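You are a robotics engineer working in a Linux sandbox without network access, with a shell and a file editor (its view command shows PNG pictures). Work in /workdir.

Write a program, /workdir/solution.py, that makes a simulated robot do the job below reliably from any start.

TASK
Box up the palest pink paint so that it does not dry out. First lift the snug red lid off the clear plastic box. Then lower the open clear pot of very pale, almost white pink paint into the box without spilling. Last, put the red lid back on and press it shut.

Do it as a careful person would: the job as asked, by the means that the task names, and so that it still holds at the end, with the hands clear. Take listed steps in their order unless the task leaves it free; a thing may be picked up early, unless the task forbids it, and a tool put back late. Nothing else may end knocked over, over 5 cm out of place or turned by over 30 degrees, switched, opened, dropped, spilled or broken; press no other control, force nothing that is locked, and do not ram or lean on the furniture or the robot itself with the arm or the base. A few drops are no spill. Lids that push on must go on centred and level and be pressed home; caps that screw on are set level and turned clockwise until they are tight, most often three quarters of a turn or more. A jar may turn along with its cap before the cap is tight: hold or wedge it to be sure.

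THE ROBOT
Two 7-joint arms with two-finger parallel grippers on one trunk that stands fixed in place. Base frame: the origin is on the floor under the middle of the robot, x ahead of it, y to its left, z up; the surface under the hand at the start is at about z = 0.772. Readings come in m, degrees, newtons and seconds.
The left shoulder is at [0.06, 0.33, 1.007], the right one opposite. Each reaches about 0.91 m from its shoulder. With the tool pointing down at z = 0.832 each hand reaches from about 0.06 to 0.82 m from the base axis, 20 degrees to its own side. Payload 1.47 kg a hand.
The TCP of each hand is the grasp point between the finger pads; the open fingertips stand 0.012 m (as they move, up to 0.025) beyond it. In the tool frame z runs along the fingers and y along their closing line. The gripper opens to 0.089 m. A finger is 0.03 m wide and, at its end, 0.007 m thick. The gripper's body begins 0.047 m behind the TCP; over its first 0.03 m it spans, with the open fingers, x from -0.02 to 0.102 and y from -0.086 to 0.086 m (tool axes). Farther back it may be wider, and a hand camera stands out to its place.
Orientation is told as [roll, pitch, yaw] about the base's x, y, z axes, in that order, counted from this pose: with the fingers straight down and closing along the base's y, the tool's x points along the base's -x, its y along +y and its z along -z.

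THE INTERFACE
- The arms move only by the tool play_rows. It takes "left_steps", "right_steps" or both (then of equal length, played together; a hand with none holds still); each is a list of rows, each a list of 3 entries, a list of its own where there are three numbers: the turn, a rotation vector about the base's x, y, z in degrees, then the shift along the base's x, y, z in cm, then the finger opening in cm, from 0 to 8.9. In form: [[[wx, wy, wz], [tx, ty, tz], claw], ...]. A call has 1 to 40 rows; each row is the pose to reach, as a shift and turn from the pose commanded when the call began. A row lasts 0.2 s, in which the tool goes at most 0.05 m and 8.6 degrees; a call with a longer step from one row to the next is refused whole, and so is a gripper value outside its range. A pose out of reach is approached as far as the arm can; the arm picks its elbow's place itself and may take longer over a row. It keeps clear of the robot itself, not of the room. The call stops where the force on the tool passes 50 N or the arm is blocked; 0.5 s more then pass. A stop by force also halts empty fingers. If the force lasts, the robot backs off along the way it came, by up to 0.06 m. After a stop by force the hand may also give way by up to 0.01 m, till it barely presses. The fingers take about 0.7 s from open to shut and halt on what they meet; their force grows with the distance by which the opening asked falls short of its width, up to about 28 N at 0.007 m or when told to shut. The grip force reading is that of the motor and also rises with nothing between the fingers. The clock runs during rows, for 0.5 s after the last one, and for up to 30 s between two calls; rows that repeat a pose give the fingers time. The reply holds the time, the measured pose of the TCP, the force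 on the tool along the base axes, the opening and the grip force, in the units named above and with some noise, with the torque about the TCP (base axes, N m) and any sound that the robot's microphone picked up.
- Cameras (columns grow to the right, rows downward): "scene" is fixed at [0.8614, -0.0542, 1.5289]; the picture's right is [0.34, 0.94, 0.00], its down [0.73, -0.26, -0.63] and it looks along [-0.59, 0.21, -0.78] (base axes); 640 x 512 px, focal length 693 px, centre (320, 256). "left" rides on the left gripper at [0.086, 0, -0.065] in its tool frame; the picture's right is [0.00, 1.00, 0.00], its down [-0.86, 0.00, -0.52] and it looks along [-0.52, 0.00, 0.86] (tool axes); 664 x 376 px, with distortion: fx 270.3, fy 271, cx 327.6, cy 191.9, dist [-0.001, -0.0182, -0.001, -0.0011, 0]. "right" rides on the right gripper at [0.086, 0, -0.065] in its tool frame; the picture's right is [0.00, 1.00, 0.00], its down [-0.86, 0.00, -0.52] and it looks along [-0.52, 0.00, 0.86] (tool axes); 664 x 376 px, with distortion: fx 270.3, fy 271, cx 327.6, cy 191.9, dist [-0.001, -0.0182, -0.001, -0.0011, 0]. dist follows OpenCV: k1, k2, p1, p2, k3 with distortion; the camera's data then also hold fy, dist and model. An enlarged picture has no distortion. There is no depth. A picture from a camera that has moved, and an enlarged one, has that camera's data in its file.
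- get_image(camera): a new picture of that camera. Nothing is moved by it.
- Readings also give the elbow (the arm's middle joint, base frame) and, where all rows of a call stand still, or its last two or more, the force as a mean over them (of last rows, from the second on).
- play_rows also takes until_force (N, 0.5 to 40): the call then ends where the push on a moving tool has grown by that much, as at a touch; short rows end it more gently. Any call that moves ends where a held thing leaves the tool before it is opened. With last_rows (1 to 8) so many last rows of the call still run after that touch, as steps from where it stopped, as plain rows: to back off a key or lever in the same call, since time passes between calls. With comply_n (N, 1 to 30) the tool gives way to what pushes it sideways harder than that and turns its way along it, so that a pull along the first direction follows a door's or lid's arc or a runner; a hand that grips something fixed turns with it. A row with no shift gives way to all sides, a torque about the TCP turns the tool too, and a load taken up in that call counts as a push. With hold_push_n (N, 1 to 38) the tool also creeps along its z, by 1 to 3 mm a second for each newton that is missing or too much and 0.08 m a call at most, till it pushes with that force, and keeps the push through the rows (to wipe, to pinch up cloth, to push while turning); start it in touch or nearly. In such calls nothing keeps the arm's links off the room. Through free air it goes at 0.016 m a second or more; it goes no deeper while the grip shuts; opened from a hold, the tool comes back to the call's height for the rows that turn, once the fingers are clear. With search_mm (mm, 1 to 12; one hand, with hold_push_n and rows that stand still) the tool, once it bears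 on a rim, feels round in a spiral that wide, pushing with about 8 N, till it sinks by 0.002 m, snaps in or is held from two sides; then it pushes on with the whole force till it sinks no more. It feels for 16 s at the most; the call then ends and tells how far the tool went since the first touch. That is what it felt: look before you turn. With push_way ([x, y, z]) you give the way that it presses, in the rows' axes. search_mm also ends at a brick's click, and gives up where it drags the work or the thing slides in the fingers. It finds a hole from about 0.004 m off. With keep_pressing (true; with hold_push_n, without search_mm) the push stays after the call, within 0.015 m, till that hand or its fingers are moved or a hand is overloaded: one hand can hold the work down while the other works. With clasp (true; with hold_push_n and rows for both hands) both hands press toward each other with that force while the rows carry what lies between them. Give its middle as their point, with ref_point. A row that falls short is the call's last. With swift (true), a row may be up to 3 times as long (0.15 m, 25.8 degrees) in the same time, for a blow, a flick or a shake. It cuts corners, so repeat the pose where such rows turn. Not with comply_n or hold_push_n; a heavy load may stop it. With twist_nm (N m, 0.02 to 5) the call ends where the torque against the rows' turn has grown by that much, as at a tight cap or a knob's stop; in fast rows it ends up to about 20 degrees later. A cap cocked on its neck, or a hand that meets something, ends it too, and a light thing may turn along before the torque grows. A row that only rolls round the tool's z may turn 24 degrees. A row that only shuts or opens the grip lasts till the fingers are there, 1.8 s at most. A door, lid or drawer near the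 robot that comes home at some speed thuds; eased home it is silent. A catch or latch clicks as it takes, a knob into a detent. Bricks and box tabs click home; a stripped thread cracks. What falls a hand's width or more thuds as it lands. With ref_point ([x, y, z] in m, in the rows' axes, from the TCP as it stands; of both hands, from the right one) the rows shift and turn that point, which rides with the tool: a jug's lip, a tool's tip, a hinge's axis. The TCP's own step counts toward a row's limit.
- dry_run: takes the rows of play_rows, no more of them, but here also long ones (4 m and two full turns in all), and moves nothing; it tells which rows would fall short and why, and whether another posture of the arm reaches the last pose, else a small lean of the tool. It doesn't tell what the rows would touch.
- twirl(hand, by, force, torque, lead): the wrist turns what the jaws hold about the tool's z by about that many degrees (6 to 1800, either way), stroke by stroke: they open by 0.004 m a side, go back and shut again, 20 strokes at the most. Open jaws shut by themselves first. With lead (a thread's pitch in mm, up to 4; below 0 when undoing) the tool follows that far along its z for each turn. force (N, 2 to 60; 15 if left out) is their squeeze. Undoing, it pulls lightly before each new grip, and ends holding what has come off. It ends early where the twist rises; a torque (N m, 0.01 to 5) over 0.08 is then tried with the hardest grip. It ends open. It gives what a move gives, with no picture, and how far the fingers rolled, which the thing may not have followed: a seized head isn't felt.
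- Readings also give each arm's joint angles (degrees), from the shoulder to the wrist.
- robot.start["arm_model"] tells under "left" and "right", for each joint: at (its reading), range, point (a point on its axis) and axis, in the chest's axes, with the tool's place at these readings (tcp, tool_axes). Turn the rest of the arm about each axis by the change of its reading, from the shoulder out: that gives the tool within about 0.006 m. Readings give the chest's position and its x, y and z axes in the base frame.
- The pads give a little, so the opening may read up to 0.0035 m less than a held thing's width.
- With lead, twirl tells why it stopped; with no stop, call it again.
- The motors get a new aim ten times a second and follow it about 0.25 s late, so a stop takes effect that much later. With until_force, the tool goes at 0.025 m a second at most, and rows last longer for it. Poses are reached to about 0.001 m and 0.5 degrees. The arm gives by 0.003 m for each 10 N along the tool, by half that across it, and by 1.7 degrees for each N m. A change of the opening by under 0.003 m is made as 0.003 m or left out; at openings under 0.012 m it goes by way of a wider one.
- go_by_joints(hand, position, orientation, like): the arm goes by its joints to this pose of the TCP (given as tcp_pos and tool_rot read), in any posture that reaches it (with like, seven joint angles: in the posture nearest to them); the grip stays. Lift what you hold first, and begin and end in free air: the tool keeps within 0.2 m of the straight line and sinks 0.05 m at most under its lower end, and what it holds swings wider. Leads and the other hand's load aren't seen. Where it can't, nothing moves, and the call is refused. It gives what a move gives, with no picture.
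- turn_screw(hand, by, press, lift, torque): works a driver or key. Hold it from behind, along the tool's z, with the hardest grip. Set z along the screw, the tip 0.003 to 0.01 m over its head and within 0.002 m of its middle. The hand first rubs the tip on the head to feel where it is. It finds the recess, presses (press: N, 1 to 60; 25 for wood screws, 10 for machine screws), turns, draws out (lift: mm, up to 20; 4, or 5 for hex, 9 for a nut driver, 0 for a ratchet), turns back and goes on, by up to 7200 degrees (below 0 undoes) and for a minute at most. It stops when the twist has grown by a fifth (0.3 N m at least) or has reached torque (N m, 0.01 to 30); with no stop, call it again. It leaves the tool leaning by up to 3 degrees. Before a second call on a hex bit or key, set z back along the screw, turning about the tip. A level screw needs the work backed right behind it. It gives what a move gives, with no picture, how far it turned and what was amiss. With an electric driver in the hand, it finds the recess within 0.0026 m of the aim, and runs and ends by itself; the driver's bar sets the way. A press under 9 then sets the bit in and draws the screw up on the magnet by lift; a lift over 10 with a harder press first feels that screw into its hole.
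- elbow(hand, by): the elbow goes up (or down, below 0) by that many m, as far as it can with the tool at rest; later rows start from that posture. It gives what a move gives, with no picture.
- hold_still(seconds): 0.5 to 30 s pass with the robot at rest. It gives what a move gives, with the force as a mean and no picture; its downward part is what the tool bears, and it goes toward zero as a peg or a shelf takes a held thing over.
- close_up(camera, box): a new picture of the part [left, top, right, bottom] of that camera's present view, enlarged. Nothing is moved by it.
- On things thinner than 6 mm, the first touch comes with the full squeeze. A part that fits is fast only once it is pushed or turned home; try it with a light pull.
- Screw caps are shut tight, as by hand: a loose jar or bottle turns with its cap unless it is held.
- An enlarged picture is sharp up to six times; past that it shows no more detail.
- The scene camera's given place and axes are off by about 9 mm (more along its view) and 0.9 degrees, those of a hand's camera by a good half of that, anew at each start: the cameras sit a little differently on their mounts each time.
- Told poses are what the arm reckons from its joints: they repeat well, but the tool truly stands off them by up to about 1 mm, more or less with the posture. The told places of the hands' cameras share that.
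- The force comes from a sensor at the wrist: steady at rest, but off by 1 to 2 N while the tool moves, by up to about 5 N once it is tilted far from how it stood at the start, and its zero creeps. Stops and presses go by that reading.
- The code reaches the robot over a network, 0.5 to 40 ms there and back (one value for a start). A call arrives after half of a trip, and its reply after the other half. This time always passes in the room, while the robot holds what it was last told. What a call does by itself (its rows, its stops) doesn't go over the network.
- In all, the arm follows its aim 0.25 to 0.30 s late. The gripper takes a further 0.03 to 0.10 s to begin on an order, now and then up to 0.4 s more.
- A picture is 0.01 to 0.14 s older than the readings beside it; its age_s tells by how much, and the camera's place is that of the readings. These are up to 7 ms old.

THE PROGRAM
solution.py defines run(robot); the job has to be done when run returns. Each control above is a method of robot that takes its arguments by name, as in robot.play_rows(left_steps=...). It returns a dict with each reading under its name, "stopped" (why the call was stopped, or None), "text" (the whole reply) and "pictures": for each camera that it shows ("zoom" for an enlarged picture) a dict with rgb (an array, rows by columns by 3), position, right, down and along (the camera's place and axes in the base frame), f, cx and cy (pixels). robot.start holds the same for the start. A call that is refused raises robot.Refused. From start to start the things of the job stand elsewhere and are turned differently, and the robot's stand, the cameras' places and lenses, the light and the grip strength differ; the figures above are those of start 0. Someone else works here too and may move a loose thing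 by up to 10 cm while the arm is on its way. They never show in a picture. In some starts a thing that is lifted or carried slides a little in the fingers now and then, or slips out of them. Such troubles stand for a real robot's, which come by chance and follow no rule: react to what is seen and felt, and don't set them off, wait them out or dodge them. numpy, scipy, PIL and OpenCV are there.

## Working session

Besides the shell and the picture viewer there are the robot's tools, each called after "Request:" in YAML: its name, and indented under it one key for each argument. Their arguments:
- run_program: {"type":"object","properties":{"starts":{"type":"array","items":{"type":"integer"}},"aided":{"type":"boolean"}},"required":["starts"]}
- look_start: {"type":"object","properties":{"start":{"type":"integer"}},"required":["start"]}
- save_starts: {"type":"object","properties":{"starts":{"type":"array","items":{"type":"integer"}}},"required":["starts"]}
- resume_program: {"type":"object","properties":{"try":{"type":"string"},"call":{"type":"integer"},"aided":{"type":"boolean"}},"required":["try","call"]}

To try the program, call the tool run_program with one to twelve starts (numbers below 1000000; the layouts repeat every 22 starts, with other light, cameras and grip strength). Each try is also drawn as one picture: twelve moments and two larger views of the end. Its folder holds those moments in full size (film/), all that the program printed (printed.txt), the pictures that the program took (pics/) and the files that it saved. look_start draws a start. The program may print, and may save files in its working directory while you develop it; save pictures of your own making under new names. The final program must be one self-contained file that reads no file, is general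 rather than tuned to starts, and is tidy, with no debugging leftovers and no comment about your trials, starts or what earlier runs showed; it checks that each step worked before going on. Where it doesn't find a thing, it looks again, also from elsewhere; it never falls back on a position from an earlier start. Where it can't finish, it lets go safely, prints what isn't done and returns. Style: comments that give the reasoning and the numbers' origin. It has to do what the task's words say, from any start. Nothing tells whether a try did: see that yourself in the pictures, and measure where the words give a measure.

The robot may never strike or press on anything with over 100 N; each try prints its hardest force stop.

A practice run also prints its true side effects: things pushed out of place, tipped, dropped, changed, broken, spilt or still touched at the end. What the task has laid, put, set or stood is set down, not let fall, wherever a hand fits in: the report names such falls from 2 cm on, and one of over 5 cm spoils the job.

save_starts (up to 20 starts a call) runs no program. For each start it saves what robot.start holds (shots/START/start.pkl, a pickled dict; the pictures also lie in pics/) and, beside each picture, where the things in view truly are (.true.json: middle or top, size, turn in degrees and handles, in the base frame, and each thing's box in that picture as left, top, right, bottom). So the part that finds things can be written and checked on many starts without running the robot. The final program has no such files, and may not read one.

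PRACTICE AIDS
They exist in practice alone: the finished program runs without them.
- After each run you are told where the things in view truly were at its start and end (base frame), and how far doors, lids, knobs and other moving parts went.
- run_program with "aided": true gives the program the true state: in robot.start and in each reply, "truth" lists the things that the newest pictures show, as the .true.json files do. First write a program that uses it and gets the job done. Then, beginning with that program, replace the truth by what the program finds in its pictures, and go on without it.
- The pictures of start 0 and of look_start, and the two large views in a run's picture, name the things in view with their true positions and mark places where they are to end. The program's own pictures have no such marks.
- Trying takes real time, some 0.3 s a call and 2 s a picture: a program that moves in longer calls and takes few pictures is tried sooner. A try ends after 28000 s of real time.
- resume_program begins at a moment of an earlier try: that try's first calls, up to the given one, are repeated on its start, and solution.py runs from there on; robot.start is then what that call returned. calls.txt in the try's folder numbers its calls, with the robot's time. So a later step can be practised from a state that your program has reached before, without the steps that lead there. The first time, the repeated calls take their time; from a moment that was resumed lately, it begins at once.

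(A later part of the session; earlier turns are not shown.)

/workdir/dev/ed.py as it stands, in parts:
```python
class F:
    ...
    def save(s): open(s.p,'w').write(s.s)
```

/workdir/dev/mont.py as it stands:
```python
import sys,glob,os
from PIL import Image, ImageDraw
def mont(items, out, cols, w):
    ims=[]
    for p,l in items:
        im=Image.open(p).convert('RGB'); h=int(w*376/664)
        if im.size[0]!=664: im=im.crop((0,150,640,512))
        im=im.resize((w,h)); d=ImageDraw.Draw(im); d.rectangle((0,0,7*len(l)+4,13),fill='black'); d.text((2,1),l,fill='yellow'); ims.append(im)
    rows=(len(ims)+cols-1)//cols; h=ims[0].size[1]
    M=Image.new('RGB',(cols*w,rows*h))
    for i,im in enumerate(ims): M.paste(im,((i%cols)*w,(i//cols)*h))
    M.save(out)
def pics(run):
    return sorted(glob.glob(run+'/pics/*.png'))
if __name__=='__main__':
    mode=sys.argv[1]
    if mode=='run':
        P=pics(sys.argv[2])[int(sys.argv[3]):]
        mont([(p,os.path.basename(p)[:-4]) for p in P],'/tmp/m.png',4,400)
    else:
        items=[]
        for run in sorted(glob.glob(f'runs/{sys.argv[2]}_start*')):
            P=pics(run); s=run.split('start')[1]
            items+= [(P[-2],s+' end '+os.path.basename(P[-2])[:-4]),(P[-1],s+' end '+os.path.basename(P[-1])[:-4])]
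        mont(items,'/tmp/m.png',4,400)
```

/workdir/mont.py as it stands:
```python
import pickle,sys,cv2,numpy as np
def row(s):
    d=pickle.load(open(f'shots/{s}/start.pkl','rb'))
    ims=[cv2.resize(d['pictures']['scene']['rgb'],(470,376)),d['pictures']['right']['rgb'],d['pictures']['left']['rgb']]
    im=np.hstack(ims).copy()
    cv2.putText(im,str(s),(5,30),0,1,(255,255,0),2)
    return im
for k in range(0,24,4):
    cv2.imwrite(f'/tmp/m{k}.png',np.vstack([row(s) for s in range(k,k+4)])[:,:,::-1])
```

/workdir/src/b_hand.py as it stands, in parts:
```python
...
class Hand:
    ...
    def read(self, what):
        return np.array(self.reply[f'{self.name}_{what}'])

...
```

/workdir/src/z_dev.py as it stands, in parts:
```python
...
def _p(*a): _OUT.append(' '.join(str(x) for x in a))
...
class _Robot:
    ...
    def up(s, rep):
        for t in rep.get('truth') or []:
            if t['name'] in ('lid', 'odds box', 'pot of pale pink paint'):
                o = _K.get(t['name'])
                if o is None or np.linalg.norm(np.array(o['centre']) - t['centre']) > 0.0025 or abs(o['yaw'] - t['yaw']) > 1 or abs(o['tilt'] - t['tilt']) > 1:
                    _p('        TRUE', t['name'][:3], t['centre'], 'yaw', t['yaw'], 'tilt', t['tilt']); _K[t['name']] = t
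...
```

View /workdir/runs/038_start1120/film.png

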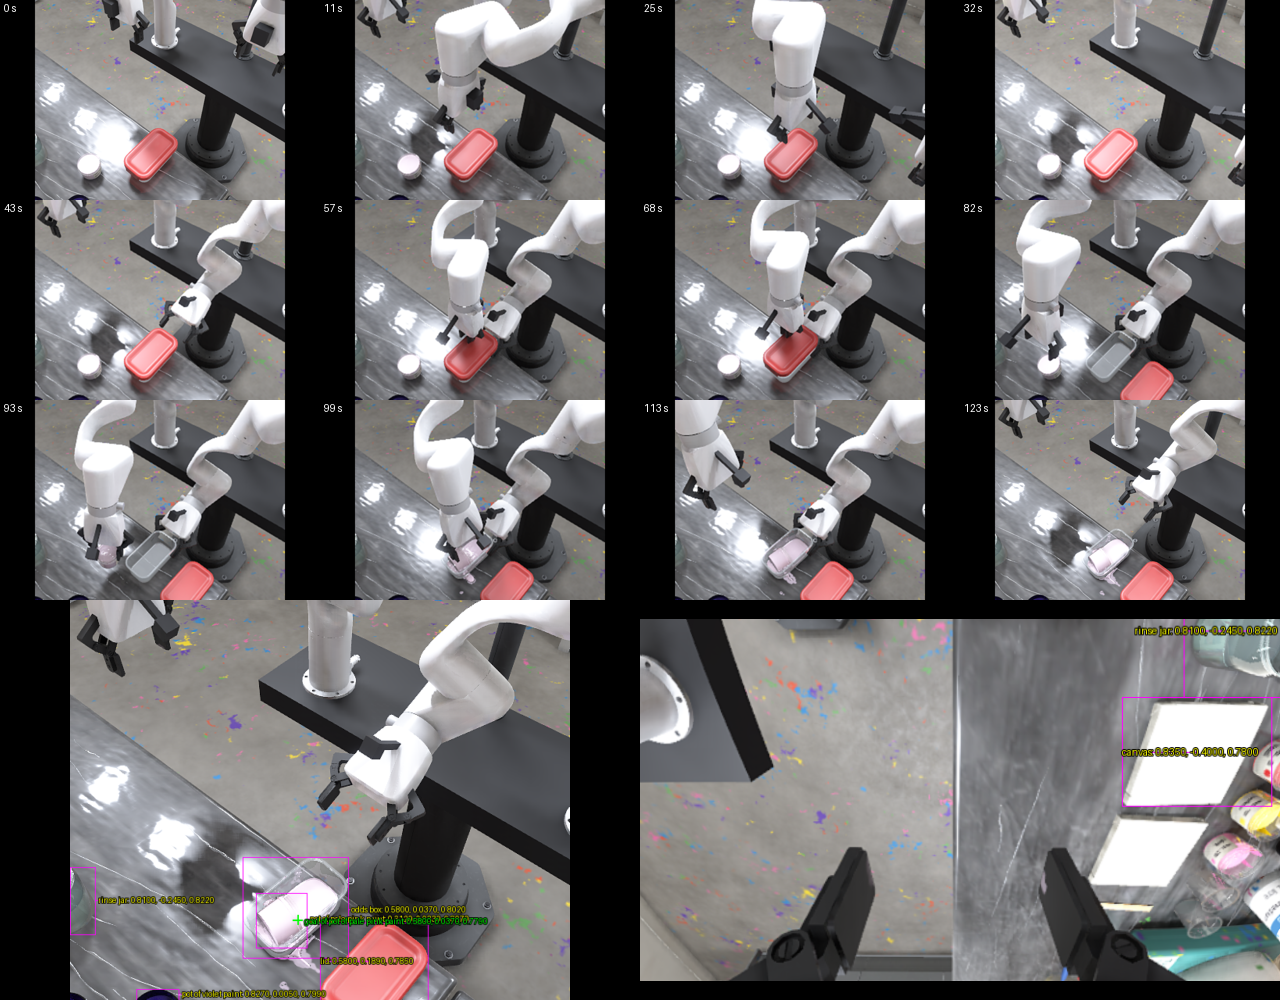

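```bash
cd /workdir; sed -n 50,82p runs/038_start1120/calls.txt | tr '\n' ';'; python dev/mont.py run runs/038_start1120 18; for s in 1112 1113 1114 1115 1116 1117 1118 1119 1120 1121; do echo $s $(awk '{printf "%s", ($4=="get_image")?"I":($4=="dry_run")?"D":($4=="go_by_joints")?"J":"."}' runs/038_start$s/calls.txt | cut -c33-); done; cat src/z_dev.py
```

```text
50 76.8 s play_rows;51 78.3 s play_rows;52 78.3 s get_image;53 78.9 s get_image;54 79.1 s dry_run;55 79.1 s dry_run;56 82.0 s play_rows;57 82.0 s get_image;58 84.2 s play_rows;59 84.3 s get_image;60 87.9 s play_rows;61 89.8 s play_rows;62 93.1 s play_rows;63 97.0 s play_rows;64 98.6 s play_rows;65 99.9 s play_rows;66 100.7 s play_rows;67 100.7 s get_image;68 100.7 s get_image;69 103.3 s play_rows;70 103.3 s get_image;71 106.1 s play_rows;72 106.1 s get_image;73 109.1 s play_rows;74 109.2 s get_image;75 113.5 s play_rows;76 114.8 s play_rows;77 114.8 s get_image;78 118.4 s go_by_joints;79 119.1 s play_rows;80 120.3 s play_rows;81 122.6 s play_rows;1112 D.I................IID.I.I........I.ID.I.........II.II.II...II.......II.J...
1113 D.I................IID.I.I.......I.ID.I.........II.II.II...II........II.J...
1114 D.I................IID.I.I.......I.ID.I...........II.I.ID.I.............ID.I..............ID.I.........II.II.II...II.......II.J...
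1115 .IID.I................IID.I.I.......I.ID.I.........II.II.II...II......II.J...
1116 D.I................IID.I.I........I.ID.I.........II.II.II...II........II.J...
1117 D.I................IID.I.I.......I.ID.I.........II.II.II...II........II.J...
1118 D.I................IID.I.I........I.ID.I.........II.II...II......II.J...
1119 D.I................IID.I.I.......I.ID.I.........II.II...II.........II.J...
1120 D.I................IIDD.I.I.......II.I.I.I..IJ...
1121 D.I................IID.I.I.......I.ID.I.........II.II.II...II.......II.J...


# ================================================================= development harness
import pickle as _pk, sys as _sys
np.set_printoptions(suppress=True, linewidth=200)
_LOG, _K, _T = [], {}, [0.0]
def _f(p): return 'None' if p is None else '[' + ' '.join('%.1f' % v for v in np.r_[np.array(p[:3]) * 1000, p[3:]]) + ']'
def _who():
    f = _sys._getframe(2); out = []
    while f is not None:
        if isinstance(f.f_locals.get('self'), Job) and not f.f_code.co_name.startswith(('<', '_')): out.append(f.f_code.co_name)
        f = f.f_back
    return out[0] if out else '-'
_OUT = []
def _p(*a): _OUT.append(' '.join(str(x) for x in a))
_STATES, _JOB = {}, []
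_init = Job.__init__
def _init2(self, robot): _init(self, robot); _JOB[:] = [self]
Job.__init__ = _init2
def _snap(n):
    if _JOB:
        import copy; j = _JOB[0]
        _STATES[n] = copy.deepcopy(dict({k: v for k, v in vars(j).items() if k not in ('robot', 'hands', 'worker', 'holder')}, worker=j.worker.name,
            hands={h.name: (h.aim, h.opening, h.camera.error) for h in j.hands}))
def restore(robot, run, n):
    st = dict(_pk.load(open('/workdir/runs/%s/states.pkl' % run, 'rb'))[n]); job = Job(robot); H = st.pop('hands'); w = st.pop('worker')
    for h in job.hands: h.aim, h.opening, h.camera.error = H[h.name]
    if w == 'right': job.holder, job.worker = job.hands
    vars(job).update(st); return job
class _Robot:
    def __init__(s, r): s.r = r; s.start = r.start; s.Refused = r.Refused; s.n = 0; s.up(r.start)
    def up(s, rep):
        for t in rep.get('truth') or []:
            if t['name'] in ('lid', 'odds box', 'pot of pale pink paint'):
                o = _K.get(t['name'])
                if o is None or np.linalg.norm(np.array(o['centre']) - t['centre']) > 0.0025 or abs(o['yaw'] - t['yaw']) > 1 or abs(o['tilt'] - t['tilt']) > 1:
                    _p('        TRUE', t['name'][:3], t['centre'], 'yaw', t['yaw'], 'tilt', t['tilt']); _K[t['name']] = t
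    def __getattr__(s, name):
        def call(**kw):
            _snap(s.n); s.n += 1; who = _who()
            try: rep = getattr(s.r, name)(**kw)
            except s.Refused as e: _p(s.n, 'REFUSED', name, e); raise
            _T[0] = rep.get('time_s', _T[0])
            if name == 'get_image':
                c = kw['camera']; _LOG.append(dict(n=s.n, tag=who, cam=c, pic=rep['pictures'][c], truth=rep.get('truth'), known=dict(_K), rd={k: v for k, v in rep.items() if k not in ('pictures', 'truth')}))
            elif name != 'dry_run':
                h = kw.get('hand') or ('left' if 'left_steps' in kw else 'right')
                _p('%3d %5.1f %s %s' % (s.n, _T[0], who, h[0]), _f(rep[h + '_tcp_pos'] + rep[h + '_tool_rot']), 'F', rep[h + '_ft_force'], 'w', rep[h + '_gripper_width'],
                   'STOP ' + rep['stopped'][:45] if rep['stopped'] else '', 'SHORT %s' % rep[h + '_joint angles'] if any('out of reach' in k for k in rep) else '', 'HEARD ' + str(rep['heard']) if rep.get('heard') else '',
                   rep[h + '_joint angles'] if name == 'go_by_joints' else '')
            s.up(rep); return rep
        return call
_fit, _find_lid, _find_paint, _quiet = fit, find_lid, find_paint, [0]
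def fit(shape, views, guess, spread, reach=16, camera=None):
    f = _fit(shape, views, guess, spread, reach, camera)
    if not _quiet[0]: _p('      fit', _who(), len(_LOG) - 1, 'LID' if shape is LID else 'RIM' if shape is RIM else 'PAINT', _f(f.pose), 'vs guess', _f(relative(guess, f.pose)), np.round(f.support, 2), 'cam ' + _f(camera.error) if camera else '')
    return f
def find_lid(view, *a):
    _quiet[0] = 1; f = _find_lid(view, *a); _quiet[0] = 0
    _p('      find_lid', _who(), len(_LOG) - 1, f and (_f(f.pose), round(float(f.support[0]), 2), _f(f.doubt))); return f
def find_paint(views, *a, **k):
    f = _find_paint(views, *a, **k)
    _p('      paint', _who(), len(_LOG) - 1, _f(f))
    return f
_run = run
def run(robot):
    try: _run(_Robot(robot))
    except Exception:
        import traceback; _p(traceback.format_exc()); print(traceback.format_exc()[-900:])
    finally:
        open('trace.txt', 'w').write('\n'.join(_OUT) + '\n'); _pk.dump(_LOG, open('log.pkl', 'wb')); _pk.dump(_STATES, open('states.pkl', 'wb')); print('t', _T[0])
```

View /tmp/m.png

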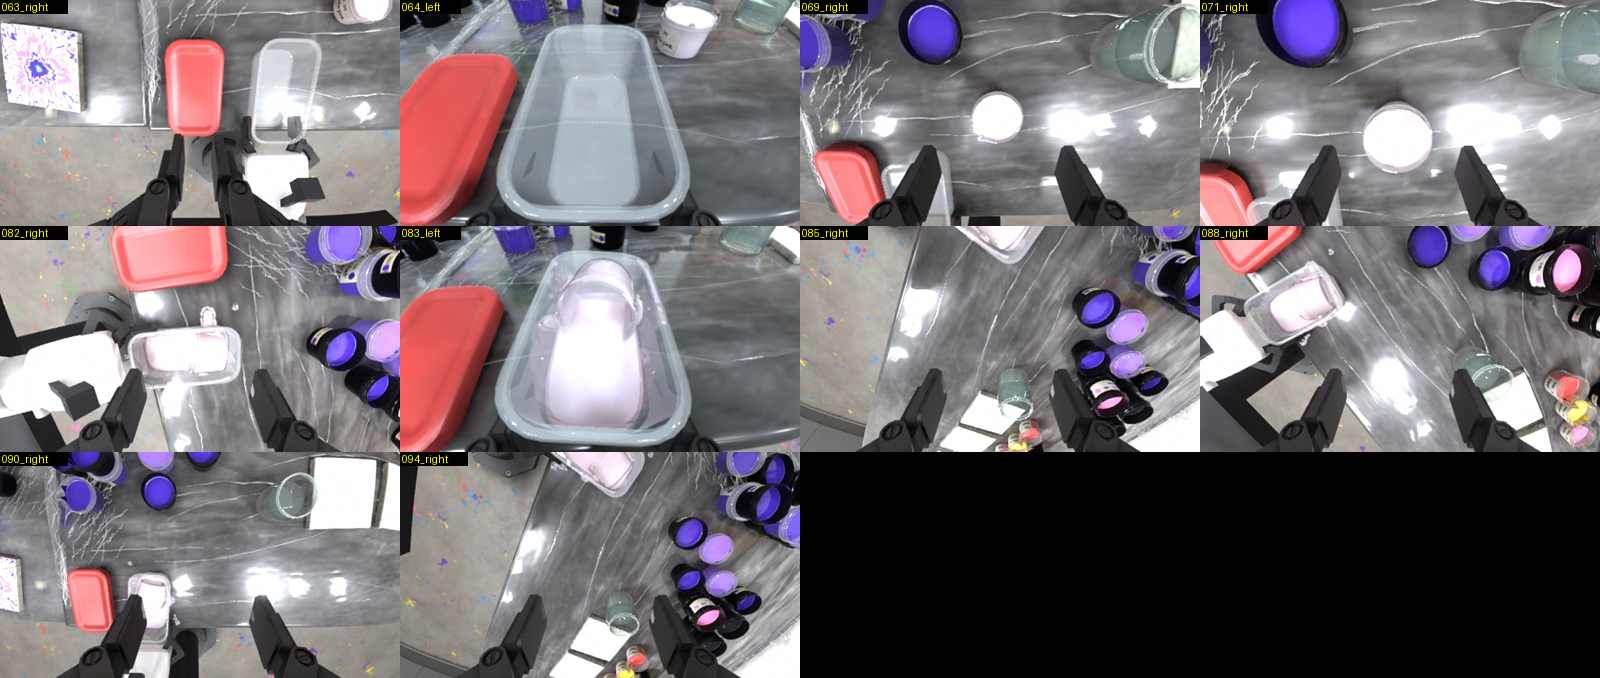

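```bash
cd /workdir && cp solution.py dev/final_v1.py && ls runs/038_start1120/film && python - <<'EOF'
from PIL import Image
import glob
F=sorted(glob.glob('runs/038_start1120/film/*.png'))
M=Image.new('RGB',(1560,620))
for i,f in enumerate(F[7:10]):
    M.paste(Image.open(f).crop((140,230,400,512)).resize((520,564),Image.LANCZOS),(520*i,0))
M.save('/tmp/m.png')
EOF
cat build.sh; cat dev/sum.py; ls dev; grep -n "find_paint\|PAINT" src/a_vision.py
```

```text
00_0s.png
01_11s.png
02_25s.png
03_32s.png
04_43s.png
05_57s.png
06_68s.png
07_82s.png
08_93s.png
09_99s.png
10_113s.png
11_123s.png
#!/bin/bash
# build.sh [extra dev parts...]
cd /workdir/src; cat a_vision.py b_hand.py c_job.py "$@" > ../solution.py; python3 -c "import ast;ast.parse(open('../solution.py').read())"
import sys,glob,re
for r in sorted(glob.glob('/workdir/runs/%s_start*'%sys.argv[1]),key=lambda s:int(s.split('start')[-1])):
    T=open(r+'/trace.txt').read().split('\n'); ev=[]
    for k,l in enumerate(T):
        w=l.split()
        if 'held thing' in l:
            nx=[x for x in T[k+1:k+6] if 'TRUE' in x]; ev.append('LOST@%s %s'%(w[2],nx[0].split('TRUE')[1] if nx else ''))
        if 'SHORT' in l or 'REFUSED' in l or 'blo' in l and 'STOP' in l: ev.append('!!'+l[:60])
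        if 'snap' in l and 'HEARD' in l: ev.append('snap '+re.search(r'F \[(.*?)\]',l).group(1).split(',')[-1]+' '+w[2])
        if 'paint' in l and 'None' in l: ev.append('nopaint@'+w[1])
        if 'INJECT' in l: ev.append(l.strip())
        if ' make_room ' in l: ev.append('slide')
        if ' fetch_lid ' in l and 'FETCH' not in ev: ev.append('FETCH')
    n=lambda s:sum(s in l for l in T)
    print(r.split('/')[-1],open(r+'/printed.txt').read()[:5],'pop',n('HEARD pop'),'pinch',sum(1 for l in T if ' pinch_lid ' in l and 'STOP' in l),'align',n('fit align'),'seat',n('fit lid_lies'),'press',n('fit press'),'locate',n('find_lid locate'),ev)
cal.py
cal2.py
data.py
e1.py
e10.py
e11.py
e12.py
e13.py
e14.py
e15.py
e16.py
e2.py
e3.py
e4.py
e5.py
e6.py
e7.py
e8.py
e9.py
ed.py
ends.py
exp.txt
final_v1.py
lay.py
learn_lid.py
lib.py
lib2.py
mont.py
p1.py
p2.py
p3.py
p4.py
p5.py
p6.py
p7.py
q1.py
q2.py
q3.py
q4.py
q5.py
q6.py
q7.py
show.py
sum.py
t1.py
t10.py
t2.py
t3.py
t4.py
t5.py
t6.py
t7.py
t8.py
t9.py
vis0.py
vis1.py
81:PAINT_Z = TABLE_Z + 0.046           # surface of the paint in the standing pot
82:PAINT_RADIUS = 0.0315
258:    flat = view.from_above(PAINT_Z)
261:                       for radius in (PAINT_RADIUS - 0.004, PAINT_RADIUS + 0.0095))
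275:    for radius in PAINT_RADIUS + 0.0015 * np.arange(-1, 5):
281:def find_paint(views, near, within, z=PAINT_Z, witnesses=1):
```

View /tmp/m.png

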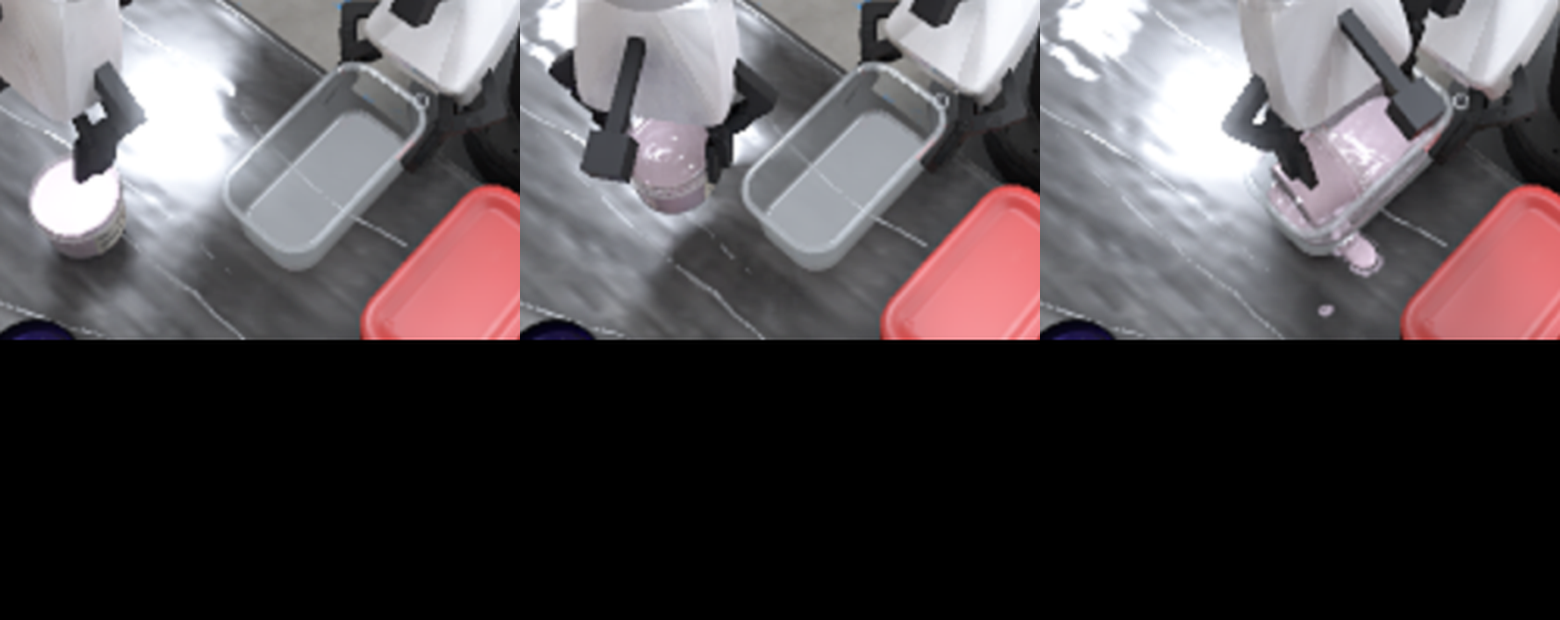

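```bash
cd /workdir && python - <<'EOF'
s=open('src/z_dev.py').read()
s=s.replace("""            s.up(rep); return rep
""","""            if who in ('lower_pot_in', 'grip_pot') and name == 'play_rows': _p('        TEXT', rep['text'].replace('\\n', ' | ')[:900])
            s.up(rep); return rep
""")
open('src/z_dev.py','w').write(s)
EOF
./build.sh z_dev.py; grep -h "lower_pot_in" runs/03[4-6]*/trace.txt | awk '{print}' | head -24; grep -l "lower_pot_in" runs/*/trace.txt | wc -l; grep "lower_pot_in" runs/*/trace.txt | grep "held thing" | head
```

```text
 65  93.1 lower_pot_in l [492.6 -48.2 884.7 0.2 -0.1 89.5] F [-0.2, 0.0, -1.7] w 0.064    
 66  97.1 lower_pot_in l [492.8 -48.3 808.8 0.2 -0.1 89.5] F [-0.1, 0.2, -1.3] w 0.064 STOP stopped in row 18 (left hand): the force on t   
 67  98.3 lower_pot_in l [492.9 -48.3 808.9 0.2 -0.1 89.5] F [0.0, 0.1, 0.2] w 0.0816    
 68  99.7 lower_pot_in l [492.2 -48.5 867.9 0.2 -0.1 89.5] F [-0.1, 0.3, 0.0] w 0.0816    
 83 111.1 lower_pot_in l [548.1 138.1 883.9 0.1 -0.2 90.1] F [0.1, 0.6, -1.5] w 0.0631    
 84 114.3 lower_pot_in l [493.3 -1.7 884.8 0.0 -0.1 90.1] F [0.3, 0.2, -1.2] w 0.0631    
 85 118.4 lower_pot_in l [493.4 -1.5 808.2 0.1 -0.1 90.1] F [-0.5, 0.1, 0.2] w 0.0631 STOP stopped in row 18 (left hand): the force on t   
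 86 119.5 lower_pot_in l [493.4 -1.5 808.2 0.1 -0.1 90.1] F [0.0, 0.4, 0.2] w 0.0816    
 87 120.9 lower_pot_in l [493.2 -1.3 868.7 0.0 -0.1 90.1] F [-0.1, 0.2, -0.1] w 0.0816    
 83 115.3 lower_pot_in l [494.9 0.6 885.4 0.0 0.0 90.1] F [-0.1, 0.4, -2.0] w 0.0648    
 84 119.3 lower_pot_in l [495.3 0.8 810.0 -0.1 0.0 90.1] F [0.1, 0.2, -1.6] w 0.0648 STOP stopped in row 18 (left hand): the force on t   
 85 120.9 lower_pot_in l [495.4 0.8 810.0 -0.1 0.0 90.1] F [0.1, 0.2, -0.3] w 0.0819    
 86 122.3 lower_pot_in l [495.2 0.7 869.9 -0.1 0.0 90.1] F [0.5, 0.3, -0.4] w 0.0819    
 83 114.1 lower_pot_in l [492.1 0.3 885.2 -0.1 -0.2 89.5] F [0.1, -0.1, -1.3] w 0.0633    
 84 118.2 lower_pot_in l [492.3 0.7 808.5 0.0 -0.2 89.5] F [-0.5, 0.1, 0.5] w 0.0633 STOP stopped in row 18 (left hand): the force on t   
 85 119.3 lower_pot_in l [492.3 0.7 808.5 0.0 -0.2 89.5] F [-0.2, -0.1, 0.2] w 0.0817    
 86 120.7 lower_pot_in l [492.4 0.6 868.8 0.0 -0.2 89.5] F [-0.3, 0.0, 0.0] w 0.0817    
 82 104.9 lower_pot_in l [492.3 -0.8 884.7 0.1 0.0 90.2] F [0.2, -0.3, -1.4] w 0.0644    
 83 109.0 lower_pot_in l [493.1 -0.2 808.8 0.1 0.0 90.2] F [0.1, -0.4, -0.2] w 0.0644 STOP stopped in row 18 (left hand): the force on t   
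 84 110.2 lower_pot_in l [493.1 -0.2 808.8 0.1 0.0 90.2] F [-0.1, 0.0, 0.0] w 0.0819    
 85 111.5 lower_pot_in l [492.4 -0.2 869.1 0.1 0.0 90.1] F [0.2, -0.1, 0.3] w 0.0819    
 79 105.0 lower_pot_in l [493.7 1.3 884.9 0.0 -0.1 89.4] F [0.2, -0.3, -1.5] w 0.0652    
 80 109.0 lower_pot_in l [494.1 1.3 809.1 0.0 -0.1 89.4] F [-0.2, -0.5, -1.5] w 0.0652 STOP stopped in row 18 (left hand): the force on t   
 81 110.2 lower_pot_in l [494.2 1.2 809.2 0.0 -0.1 89.4] F [-0.2, -0.6, 0.0] w 0.0815    
70
```

Request:
run_program:
  starts: [1120,1108]
  aided: true

```text
start 1120: the program ran to its end; ended at 150 s after 107 calls; force stops 0; side effects: none; picture: runs/039_start1120/film.png
truly, at the start (base frame, m): odds box middle [0.58, 0.05, 0.802], turned 0.0 degrees; pot of pale pink paint middle [0.723, -0.071, 0.799], turned -159.0 degrees; lid middle [0.58, 0.05, 0.831], turned 0.0 degrees
truly, at the end (base frame, m): odds box middle [0.58, 0.049, 0.802], turned 0.0 degrees; lid middle [0.58, 0.049, 0.831], turned 0.0 degrees; pot of violet paint middle [0.827, 0.005, 0.799], turned -143.0 degrees; pot of violet paint middle [0.821, 0.169, 0.799], turned -139.0 degrees; rinse jar middle [0.81, -0.245, 0.822], turned -90.0 degrees; canvas middle [0.835, -0.4, 0.78], turned -88.0 degrees; pot of violet paint middle [0.881, 0.112, 0.855], turned -121.0 degrees; pot lid middle [0.881, 0.111, 0.822], turned -125.0 degrees; pot of violet paint middle [0.881, 0.111, 0.799], turned -125.0 degrees
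Done: the pot is in the box and the lid is shut.
t 149.9

start 1108: the program ran to its end; ended at 163 s after 131 calls; force stops 0; side effects: none; picture: runs/039_start1108/film.png
truly, at the start (base frame, m): odds box middle [0.48, 0.0, 0.802], turned 0.0 degrees; pot of pale pink paint middle [0.573, 0.15, 0.799], turned -51.0 degrees; lid middle [0.48, 0.0, 0.831], turned 0.0 degrees
truly, at the end (base frame, m): odds box middle [0.48, 0.001, 0.802], turned -1.0 degrees; lid middle [0.48, 0.001, 0.831], turned -1.0 degrees; finished canvas middle [0.52, 0.43, 0.756], turned -99.0 degrees; pot of cobalt paint middle [0.681, 0.436, 0.775], turned -131.0 degrees; pot of cobalt paint middle [0.767, 0.351, 0.775], turned -141.0 degrees; pot of violet paint middle [0.727, -0.045, 0.799], turned -143.0 degrees; pot of cobalt paint middle [0.763, 0.437, 0.775], turned -109.0 degrees; pot of violet paint middle [0.721, 0.119, 0.799], turned -139.0 degrees; cup of sky blue paint middle [0.749, 0.533, 0.775], turned -126.0 degrees; pot of violet paint middle [0.781, 0.062, 0.855], turned -121.0 degrees; pot lid middle [0.781, 0.061, 0.822], turned -125.0 degrees; pot of violet paint middle [0.781, 0.061, 0.799], turned -125.0 degrees; sheet of paper middle [0.5, 0.69, 0.748], its own corners [[0.421, 0.791, 0.748], [0.432, 0.581, 0.749], [0.58, 0.589, 0.748], [0.569, 0.799, 0.748]], 100% lying open
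Done: the pot is in the box and the lid is shut.
t 162.5
```

```bash
cd /workdir; cp dev/final_v1.py solution.py; for s in 1120 1108; do echo == $s; awk '/grip_pot/{f=1} /put_lid_on|locate_lid/{if(f)exit} f' runs/039_start$s/trace.txt | cut -c1-620; done; python dev/sum.py 039
```

```text
== 1120
 56  82.1 grip_pot r [719.5 -72.0 929.9 0.4 14.8 179.9] F [0.0, -0.3, 0.1] w 0.0888    
        TEXT time_s: 82.1 | left_tcp_pos: [0.5201, 0.0495, 0.7986] | left_tool_rot: [0.0, 68.0, 179.9] | left_ft_force: [0.3, 0.0, -0.1] | left_wrist_torque: [-0.04, -0.04, -0.03] | left_gripper_width: 0.0788 | left_grasp_force: 27.5 | left_joint angles: [45.5, 24.8, -0.7, 134.4, -126.5, 54.1, 162.3] | left_elbow: [0.1801, 0.2089, 1.251] | right_tcp_pos: [0.7195, -0.072, 0.9299] | right_tool_rot: [0.4, 14.8, 179.9] | right_ft_force: [0.0, -0.3, 0.1] | right_wrist_torque: [0.07, -0.02, 0.01] | right_gripper_width: 0.0888 | right_grasp_force: 0.1 | right_joint angles: [19.2, 40.1, 5.8, 70.3, -11.9, 56.7, 28.9] | ri
      paint grip_pot 17 [723.0 -72.5 818.0 0.0 0.0 0.0]
 58  84.4 grip_pot r [722.0 -72.4 870.7 0.4 14.8 179.9] F [0.2, -0.3, 0.0] w 0.0888    
        TEXT time_s: 84.4 | left_tcp_pos: [0.52, 0.0496, 0.7986] | left_tool_rot: [0.0, 68.0, 179.9] | left_ft_force: [0.1, 0.3, 0.0] | left_wrist_torque: [-0.04, -0.01, -0.03] | left_gripper_width: 0.0788 | left_grasp_force: 28.2 | left_joint angles: [45.5, 24.8, -0.7, 134.5, -126.5, 54.1, 162.3] | left_elbow: [0.1801, 0.2089, 1.251] | right_tcp_pos: [0.722, -0.0724, 0.8707] | right_tool_rot: [0.4, 14.8, 179.9] | right_ft_force: [0.2, -0.3, 0.0] | right_wrist_torque: [0.07, 0.02, 0.01] | right_gripper_width: 0.0888 | right_grasp_force: 0.1 | right_joint angles: [19.3, 43.6, 5.1, 74.2, -12.6, 49.3, 30.0] | right_
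      paint grip_pot 18 [723.5 -72.0 818.0 0.0 0.0 0.0]
 60  88.0 grip_pot r [723.2 -72.3 805.6 0.4 14.8 179.9] F [-0.1, -0.4, 0.2] w 0.0888    
        TEXT time_s: 88.0 | left_tcp_pos: [0.52, 0.0496, 0.7986] | left_tool_rot: [0.0, 68.0, 179.9] | left_ft_force: [0.2, 0.2, 0.1] | left_wrist_torque: [-0.04, 0.02, -0.03] | left_gripper_width: 0.0788 | left_grasp_force: 27.1 | left_joint angles: [45.5, 24.8, -0.7, 134.5, -126.5, 54.1, 162.3] | left_elbow: [0.1801, 0.2089, 1.251] | right_tcp_pos: [0.7232, -0.0723, 0.8056] | right_tool_rot: [0.4, 14.8, 179.9] | right_ft_force: [-0.1, -0.4, 0.2] | right_wrist_torque: [0.08, -0.02, 0.02] | right_gripper_width: 0.0888 | right_grasp_force: 0.0 | right_joint angles: [19.7, 48.9, 4.1, 76.0, -13.5, 42.2, 31.2] | righ
 61  89.9 grip_pot r [723.0 -72.2 805.8 0.2 14.9 179.9] F [-0.4, -0.4, 0.3] w 0.0648    
        TEXT time_s: 89.9 | left_tcp_pos: [0.52, 0.0496, 0.7986] | left_tool_rot: [0.0, 68.0, 179.9] | left_ft_force: [0.1, 0.2, 0.1] | left_mean force: [0.12, 0.2, 0.07] | left_wrist_torque: [-0.04, 0.0, -0.02] | left_gripper_width: 0.0788 | left_grasp_force: 28.1 | left_joint angles: [45.5, 24.8, -0.7, 134.5, -126.5, 54.1, 162.3] | left_elbow: [0.1801, 0.2089, 1.251] | right_tcp_pos: [0.723, -0.0722, 0.8058] | right_tool_rot: [0.2, 14.9, 179.9] | right_ft_force: [-0.4, -0.4, 0.3] | right_mean force: [-0.23, -0.27, 0.27] | right_wrist_torque: [0.09, -0.04, 0.02] | right_gripper_width: 0.0648 | right_grasp_force:
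 62  93.4 lower_pot_in r [678.7 -32.5 885.7 0.2 14.9 -150.2] F [0.0, -0.2, -1.2] w 0.0648    
        TEXT time_s: 93.4 | left_tcp_pos: [0.52, 0.0496, 0.7986] | left_tool_rot: [0.0, 68.0, 179.9] | left_ft_force: [0.1, 0.1, 0.4] | left_wrist_torque: [-0.04, -0.05, 0.0] | left_gripper_width: 0.0788 | left_grasp_force: 27.6 | left_joint angles: [45.5, 24.8, -0.7, 134.4, -126.5, 54.1, 162.3] | left_elbow: [0.1801, 0.2089, 1.251] | right_tcp_pos: [0.6787, -0.0325, 0.8857] | right_tool_rot: [0.2, 14.9, -150.2] | right_ft_force: [0.0, -0.2, -1.2] | right_wrist_torque: [0.06, 0.0, 0.02] | right_gripper_width: 0.0648 | right_grasp_force: 26.7 | right_joint angles: [13.9, 37.2, 15.2, 84.2, -11.3, 45.2, 2.1] | right
        TRUE pot [0.679, -0.032, 0.879] yaw -130.0 tilt 0
 63  97.5 lower_pot_in r [589.9 48.3 885.2 0.3 14.7 -90.0] F [-0.1, -0.3, -1.4] w 0.0648    
        TEXT time_s: 97.5 | left_tcp_pos: [0.52, 0.0496, 0.7986] | left_tool_rot: [0.0, 68.0, 179.9] | left_ft_force: [-0.2, 0.1, 0.7] | left_wrist_torque: [-0.04, -0.03, 0.0] | left_gripper_width: 0.0788 | left_grasp_force: 28.6 | left_joint angles: [45.5, 24.8, -0.7, 134.5, -126.5, 54.0, 162.3] | left_elbow: [0.1801, 0.2089, 1.251] | right_tcp_pos: [0.5899, 0.0483, 0.8852] | right_tool_rot: [0.3, 14.7, -90.0] | right_ft_force: [-0.1, -0.3, -1.4] | right_wrist_torque: [0.04, -0.02, 0.0] | right_gripper_width: 0.0648 | right_grasp_force: 26.1 | right_joint angles: [4.4, 39.1, 36.4, 86.8, -12.4, 52.1, -50.3] | rig
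        TRUE pot [0.59, 0.048, 0.879] yaw -69.0 tilt 0
 64 101.5 lower_pot_in r [590.1 48.0 810.0 0.6 15.0 -90.0] F [-0.1, -0.1, -0.9] w 0.0648 STOP stopped in row 18 (right hand): the force on    
        TEXT time_s: 101.5 | left_tcp_pos: [0.52, 0.0496, 0.7986] | left_tool_rot: [0.0, 67.9, 179.9] | left_ft_force: [-0.2, 0.1, 0.0] | left_wrist_torque: [-0.03, 0.0, -0.01] | left_gripper_width: 0.0788 | left_grasp_force: 28.0 | left_joint angles: [45.4, 24.8, -0.7, 134.5, -126.5, 54.0, 162.3] | left_elbow: [0.1801, 0.2089, 1.251] | right_tcp_pos: [0.5901, 0.048, 0.81] | right_tool_rot: [0.6, 15.0, -90.0] | right_ft_force: [-0.1, -0.1, -0.9] | right_wrist_torque: [0.01, 0.01, 0.0] | right_gripper_width: 0.0648 | right_grasp_force: 26.3 | right_joint angles: [5.9, 45.0, 33.5, 90.2, -15.1, 42.7, -50.2] | right_
        TRUE pot [0.59, 0.048, 0.803] yaw -69.0 tilt 0
 65 103.5 lower_pot_in r [590.7 47.3 808.8 0.6 15.0 -90.0] F [-0.1, -0.4, 0.1] w 0.082    
        TEXT time_s: 103.5 | left_tcp_pos: [0.5199, 0.0496, 0.7985] | left_tool_rot: [0.1, 67.9, 180.0] | left_ft_force: [-0.4, -0.2, 0.1] | left_mean force: [-0.1, 0.05, 0.18] | left_wrist_torque: [-0.05, 0.12, -0.02] | left_gripper_width: 0.0788 | left_grasp_force: 27.7 | left_joint angles: [45.4, 24.8, -0.7, 134.4, -126.5, 54.0, 162.3] | left_elbow: [0.1801, 0.2089, 1.251] | right_tcp_pos: [0.5907, 0.0473, 0.8088] | right_tool_rot: [0.6, 15.0, -90.0] | right_ft_force: [-0.1, -0.4, 0.1] | right_mean force: [-0.05, -0.18, 0.16] | right_wrist_torque: [0.06, -0.03, 0.0] | right_gripper_width: 0.082 | right_grasp_f
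 66 104.8 lower_pot_in r [590.5 47.5 869.5 0.6 15.0 -89.9] F [-0.1, -0.2, 0.3] w 0.082    
        TEXT time_s: 104.8 | left_tcp_pos: [0.52, 0.0496, 0.7985] | left_tool_rot: [0.1, 68.0, 179.9] | left_ft_force: [0.6, -0.2, 0.1] | left_wrist_torque: [-0.06, 0.03, -0.02] | left_gripper_width: 0.0788 | left_grasp_force: 28.1 | left_joint angles: [45.4, 24.8, -0.7, 134.5, -126.5, 54.0, 162.3] | left_elbow: [0.1801, 0.2089, 1.251] | right_tcp_pos: [0.5905, 0.0475, 0.8695] | right_tool_rot: [0.6, 15.0, -89.9] | right_ft_force: [-0.1, -0.2, 0.3] | right_wrist_torque: [0.02, -0.01, 0.0] | right_gripper_width: 0.082 | right_grasp_force: 0.1 | right_joint angles: [4.6, 39.9, 35.7, 88.2, -12.7, 49.5, -50.6] | righ
 67 105.9 put_pot_in r [590.6 48.0 958.9 0.5 15.0 -90.0] F [0.0, -0.4, 0.0] w 0.082    
      fit measure_box 19 RIM [579.9 48.0 831.1 -0.1 0.1 0.0] vs guess [0.0 -0.1 -0.0 -0.0 0.0 0.1] [0.99] 
== 1108
 55  83.6 grip_pot l [574.2 148.4 930.0 -0.1 -0.3 88.9] F [0.0, 0.3, 0.4] w 0.0888    
        TEXT time_s: 83.6 | left_tcp_pos: [0.5742, 0.1484, 0.93] | left_tool_rot: [-0.1, -0.3, 88.9] | left_ft_force: [0.0, 0.3, 0.4] | left_wrist_torque: [-0.04, 0.0, 0.0] | left_gripper_width: 0.0888 | left_grasp_force: 0.1 | left_joint angles: [-5.1, 18.0, 27.8, 102.5, -9.8, 61.8, -64.9] | left_elbow: [0.1958, 0.3179, 1.271] | right_tcp_pos: [0.4208, 0.0012, 0.7992] | right_tool_rot: [0.2, 68.1, 179.9] | right_ft_force: [0.0, 0.2, 0.5] | right_wrist_torque: [0.0, 0.06, 0.0] | right_gripper_width: 0.0789 | right_grasp_force: 27.7 | right_joint angles: [56.9, 22.8, 5.9, 138.5, -109.4, 62.6, 160.0] | right_elbow:
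      paint grip_pot 17 [572.5 148.5 818.0 0.0 0.0 0.0]
 57  85.1 grip_pot l [572.0 148.3 870.3 -0.1 -0.3 88.9] F [0.0, 0.2, 0.2] w 0.0888    
        TEXT time_s: 85.1 | left_tcp_pos: [0.572, 0.1483, 0.8703] | left_tool_rot: [-0.1, -0.3, 88.9] | left_ft_force: [0.0, 0.2, 0.2] | left_wrist_torque: [-0.04, 0.01, 0.0] | left_gripper_width: 0.0888 | left_grasp_force: 0.2 | left_joint angles: [-4.2, 21.9, 26.5, 107.6, -12.4, 53.3, -62.9] | left_elbow: [0.214, 0.3182, 1.261] | right_tcp_pos: [0.4207, 0.0012, 0.7992] | right_tool_rot: [0.2, 68.1, 180.0] | right_ft_force: [-0.5, 0.1, 0.9] | right_wrist_torque: [0.0, 0.05, -0.01] | right_gripper_width: 0.0789 | right_grasp_force: 28.2 | right_joint angles: [56.9, 22.8, 5.9, 138.5, -109.4, 62.6, 160.0] | right_e
      paint grip_pot 18 [574.0 148.5 818.0 0.0 0.0 0.0]
 59  88.6 grip_pot l [574.0 148.6 805.2 -0.1 -0.3 89.0] F [0.4, -0.1, 0.5] w 0.0888    
        TEXT time_s: 88.6 | left_tcp_pos: [0.574, 0.1486, 0.8052] | left_tool_rot: [-0.1, -0.3, 89.0] | left_ft_force: [0.4, -0.1, 0.5] | left_wrist_torque: [0.01, 0.06, 0.01] | left_gripper_width: 0.0888 | left_grasp_force: 0.0 | left_joint angles: [-4.4, 29.0, 26.2, 109.7, -18.0, 45.3, -59.4] | left_elbow: [0.2441, 0.321, 1.2411] | right_tcp_pos: [0.4208, 0.0012, 0.7992] | right_tool_rot: [0.2, 68.1, 179.9] | right_ft_force: [-0.2, 0.0, 0.6] | right_wrist_torque: [0.0, 0.08, 0.03] | right_gripper_width: 0.0789 | right_grasp_force: 26.8 | right_joint angles: [56.9, 22.8, 5.9, 138.5, -109.4, 62.6, 160.0] | right_
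 60  90.0 grip_pot l [573.5 148.6 804.8 -0.1 -0.3 88.9] F [-0.2, 0.2, 0.2] w 0.0644    
        TEXT time_s: 90.0 | left_tcp_pos: [0.5735, 0.1486, 0.8048] | left_tool_rot: [-0.1, -0.3, 88.9] | left_ft_force: [-0.2, 0.2, 0.2] | left_mean force: [-0.13, 0.19, 0.14] | left_wrist_torque: [0.01, 0.0, 0.01] | left_gripper_width: 0.0644 | left_grasp_force: 26.1 | left_joint angles: [-4.5, 28.9, 26.2, 109.8, -17.9, 45.3, -59.4] | left_elbow: [0.2441, 0.321, 1.2411] | right_tcp_pos: [0.4208, 0.0012, 0.7992] | right_tool_rot: [0.2, 68.1, 180.0] | right_ft_force: [0.0, 0.1, 0.6] | right_mean force: [-0.14, 0.13, 0.5] | right_wrist_torque: [-0.01, 0.08, 0.0] | right_gripper_width: 0.0789 | right_grasp_force: 27
 61  94.9 lower_pot_in l [492.5 0.5 885.0 0.0 -0.3 89.0] F [0.2, 0.3, -1.4] w 0.0644    
        TEXT time_s: 94.9 | left_tcp_pos: [0.4925, 0.0005, 0.885] | left_tool_rot: [0.0, -0.3, 89.0] | left_ft_force: [0.2, 0.3, -1.4] | left_wrist_torque: [-0.03, 0.03, 0.02] | left_gripper_width: 0.0644 | left_grasp_force: 26.0 | left_joint angles: [7.9, 22.0, 33.1, 106.2, -14.7, 56.1, -43.7] | left_elbow: [0.205, 0.281, 1.2621] | right_tcp_pos: [0.4208, 0.0012, 0.7991] | right_tool_rot: [0.2, 68.1, 180.0] | right_ft_force: [0.0, 0.3, 0.4] | right_wrist_torque: [-0.01, 0.06, -0.01] | right_gripper_width: 0.0789 | right_grasp_force: 27.5 | right_joint angles: [56.9, 22.8, 5.9, 138.5, -109.4, 62.6, 160.0] | right
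        TRUE pot [0.492, 0.002, 0.879] yaw -51.0 tilt 0
 62  99.0 lower_pot_in l [492.5 0.3 808.9 -0.1 -0.3 88.9] F [-0.1, 0.3, 0.0] w 0.0637 STOP stopped in row 18 (left hand): the force on t   
        TEXT time_s: 99.0 | left_tcp_pos: [0.4925, 0.0003, 0.8089] | left_tool_rot: [-0.1, -0.3, 88.9] | left_ft_force: [-0.1, 0.3, 0.0] | left_wrist_torque: [-0.09, 0.0, 0.02] | left_gripper_width: 0.0637 | left_grasp_force: 24.7 | left_joint angles: [10.3, 29.3, 29.7, 109.6, -20.0, 46.4, -40.2] | left_elbow: [0.2347, 0.2719, 1.24] | right_tcp_pos: [0.4207, 0.0012, 0.7991] | right_tool_rot: [0.2, 68.0, 179.9] | right_ft_force: [-0.3, -0.2, 0.6] | right_wrist_torque: [0.08, 0.05, 0.02] | right_gripper_width: 0.0789 | right_grasp_force: 27.8 | right_joint angles: [56.9, 22.8, 5.9, 138.5, -109.4, 62.6, 160.0] | rig
        TRUE pot [0.492, 0.002, 0.803] yaw -48.0 tilt 0
 63 100.1 lower_pot_in l [492.5 0.4 808.9 -0.1 -0.3 88.9] F [0.0, 0.3, 0.0] w 0.0818    
        TEXT time_s: 100.1 | left_tcp_pos: [0.4925, 0.0004, 0.8089] | left_tool_rot: [-0.1, -0.3, 88.9] | left_ft_force: [0.0, 0.3, 0.0] | left_mean force: [-0.09, 0.35, 0.16] | left_wrist_torque: [-0.06, 0.01, 0.02] | left_gripper_width: 0.0818 | left_grasp_force: 0.0 | left_joint angles: [10.3, 29.3, 29.7, 109.6, -20.0, 46.4, -40.2] | left_elbow: [0.2347, 0.2719, 1.24] | right_tcp_pos: [0.4207, 0.0012, 0.7991] | right_tool_rot: [0.2, 68.0, 179.9] | right_ft_force: [-0.3, 0.1, 0.6] | right_mean force: [-0.3, 0.04, 0.58] | right_wrist_torque: [0.05, 0.05, 0.01] | right_gripper_width: 0.0789 | right_grasp_force: 2
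 64 101.4 lower_pot_in l [491.5 -0.2 869.2 -0.2 -0.2 88.9] F [-0.2, 0.4, 0.1] w 0.0818    
        TEXT time_s: 101.4 | left_tcp_pos: [0.4915, -0.0002, 0.8692] | left_tool_rot: [-0.2, -0.2, 88.9] | left_ft_force: [-0.2, 0.4, 0.1] | left_wrist_torque: [-0.07, -0.02, 0.01] | left_gripper_width: 0.0818 | left_grasp_force: 0.1 | left_joint angles: [8.4, 23.1, 32.4, 107.6, -15.5, 53.5, -43.0] | left_elbow: [0.2101, 0.2791, 1.259] | right_tcp_pos: [0.4208, 0.0012, 0.7991] | right_tool_rot: [0.2, 68.0, 179.9] | right_ft_force: [0.0, -0.1, 0.6] | right_wrist_torque: [0.07, 0.09, -0.02] | right_gripper_width: 0.0789 | right_grasp_force: 28.2 | right_joint angles: [56.9, 22.8, 5.9, 138.5, -109.4, 62.6, 160.0] | 
 65 102.6 put_pot_in l [492.2 0.3 960.3 -0.3 -0.1 89.0] F [0.0, 0.0, 0.2] w 0.0818    
      fit measure_box 19 RIM [480.6 0.3 831.4 -0.3 0.1 -1.0] vs guess [0.1 -0.0 -0.1 -0.1 -0.0 -0.0] [0.96] 
039_start1108 Done: pop 1 pinch 3 align 5 seat 2 press 1 locate 4 ['LOST@lay_lid_on  lid [0.484, -0.127, 0.785] yaw -3.0 tilt 3', 'snap  31.0 press_lid']
039_start1120 Done: pop 1 pinch 2 align 2 seat 1 press 1 locate 3 ['snap  24.8 press_lid']
```

```bash
cd /workdir && cat > solution.py <<'EOF'
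def run(robot):
    print(robot.start['text'])
    print([t for t in robot.start.get('truth') or [] if t['name'] in ('odds box', 'pot of pale pink paint')])
    for c in ('scene', 'left', 'right'):
        r = robot.get_image(camera=c)
    print([t for t in r.get('truth') or [] if t['name'] in ('odds box', 'pot of pale pink paint')])
EOF
```

```text
(no output)
```

Request:
resume_program:
  try: "038_start1120"
  call: 63
  aided: true

```text
start 1120: the program ran to its end; ended at 97 s after 3 calls; force stops 0; side effects: pale pink pot is still touched; lid box is still touched; picture: runs/040_start1120/film.png
truly, at the start (base frame, m): odds box middle [0.58, 0.05, 0.802], turned 0.0 degrees; pot of pale pink paint middle [0.723, -0.071, 0.799], turned -159.0 degrees; lid middle [0.58, 0.05, 0.831], turned 0.0 degrees
truly, at the end (base frame, m): odds box middle [0.581, 0.035, 0.805], turned -5.0 degrees; pot of pale pink paint middle [0.617, 0.014, 0.857], turned -125.0 degrees; lid middle [0.58, 0.189, 0.785], turned -1.0 degrees; pot of violet paint middle [0.827, 0.005, 0.799], turned -143.0 degrees; pot of violet paint middle [0.821, 0.169, 0.799], turned -139.0 degrees; pot of violet paint middle [0.881, 0.112, 0.855], turned -121.0 degrees; pot lid middle [0.881, 0.111, 0.822], turned -125.0 degrees; pot of violet paint middle [0.881, 0.111, 0.799], turned -125.0 degrees; pot of purple paint middle [0.903, 0.008, 0.799], turned -141.0 degrees; pot of violet paint middle [0.898, 0.186, 0.799], turned -137.0 degrees; pot of violet paint middle [0.908, -0.083, 0.799], turned 28.0 degrees; rinse jar middle [0.81, -0.245, 0.822], turned -90.0 degrees; pot of violet paint middle [0.962, 0.119, 0.799], turned -112.0 degrees; pot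 of violet paint middle [0.972, 0.203, 0.855], turned -146.0 degrees; pot lid middle [0.972, 0.203, 0.822], turned -154.0 degrees; pot of purple paint middle [0.985, -0.051, 0.799], turned -140.0 degrees
time_s: 97.0
left_tcp_pos: [0.5209, 0.0396, 0.801]
left_tool_rot: [-1.4, 68.1, 176.4]
left_ft_force: [0.4, -0.7, -0.6]
left_wrist_torque: [-0.01, 0.13, -0.04]
left_gripper_width: 0.0784
left_grasp_force: 27.8
left_joint angles: [45.6, 24.8, -0.6, 133.8, -128.2, 53.3, 161.6]
left_elbow: [0.18, 0.2082, 1.2508]
right_tcp_pos: [0.5998, 0.0539, 0.899]
right_tool_rot: [0.5, 16.5, -98.5]
right_ft_force: [0.0, 0.7, 0.7]
right_wrist_torque: [0.0, -0.03, 0.0]
right_gripper_width: 0.0
right_grasp_force: 0.1
right_joint angles: [5.4, 38.0, 35.1, 86.5, -11.4, 49.9, -42.6]
right_elbow: [0.2699, -0.28, 1.2108]
right joints allow a turn about the tool's z of: [240.0, -150.0]
chest position: [-0.0, -0.0001, 1.0069]
chest axes: [[1.0, -0.0001, 0.0], [0.0001, 1.0, 0.0], [0.0, 0.0, 1.0]]
stopped in row 12 (right hand): the held thing left the tool; the commanded pose is now the measured one
[{'name': 'odds box', 'centre': [0.581, 0.035, 0.805], 'size': [0.162, 0.09, 0.061], 'yaw': -5.0, 'tilt': 3, 'foot_top_z': [0.771, 0.84]}, {'name': 'pot of pale pink paint', 'centre': [0.617, 0.014, 0.857], 'size': [0.068, 0.068, 0.054], 'yaw': -126.0, 'tilt': 99, 'foot_top_z': [0.81, 0.905]}]
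[{'name': 'odds box', 'centre': [0.581, 0.035, 0.805], 'size': [0.162, 0.09, 0.061], 'yaw': -5.0, 'tilt': 3, 'foot_top_z': [0.771, 0.84]}, {'name': 'pot of pale pink paint', 'centre': [0.617, 0.014, 0.857], 'size': [0.068, 0.068, 0.054], 'yaw': -125.0, 'tilt': 98, 'foot_top_z': [0.81, 0.904]}]
```

```bash
cd /workdir && cp dev/final_v1.py solution.py; ls runs | tail -2
```

```text
039_start1120
040_start1120
```

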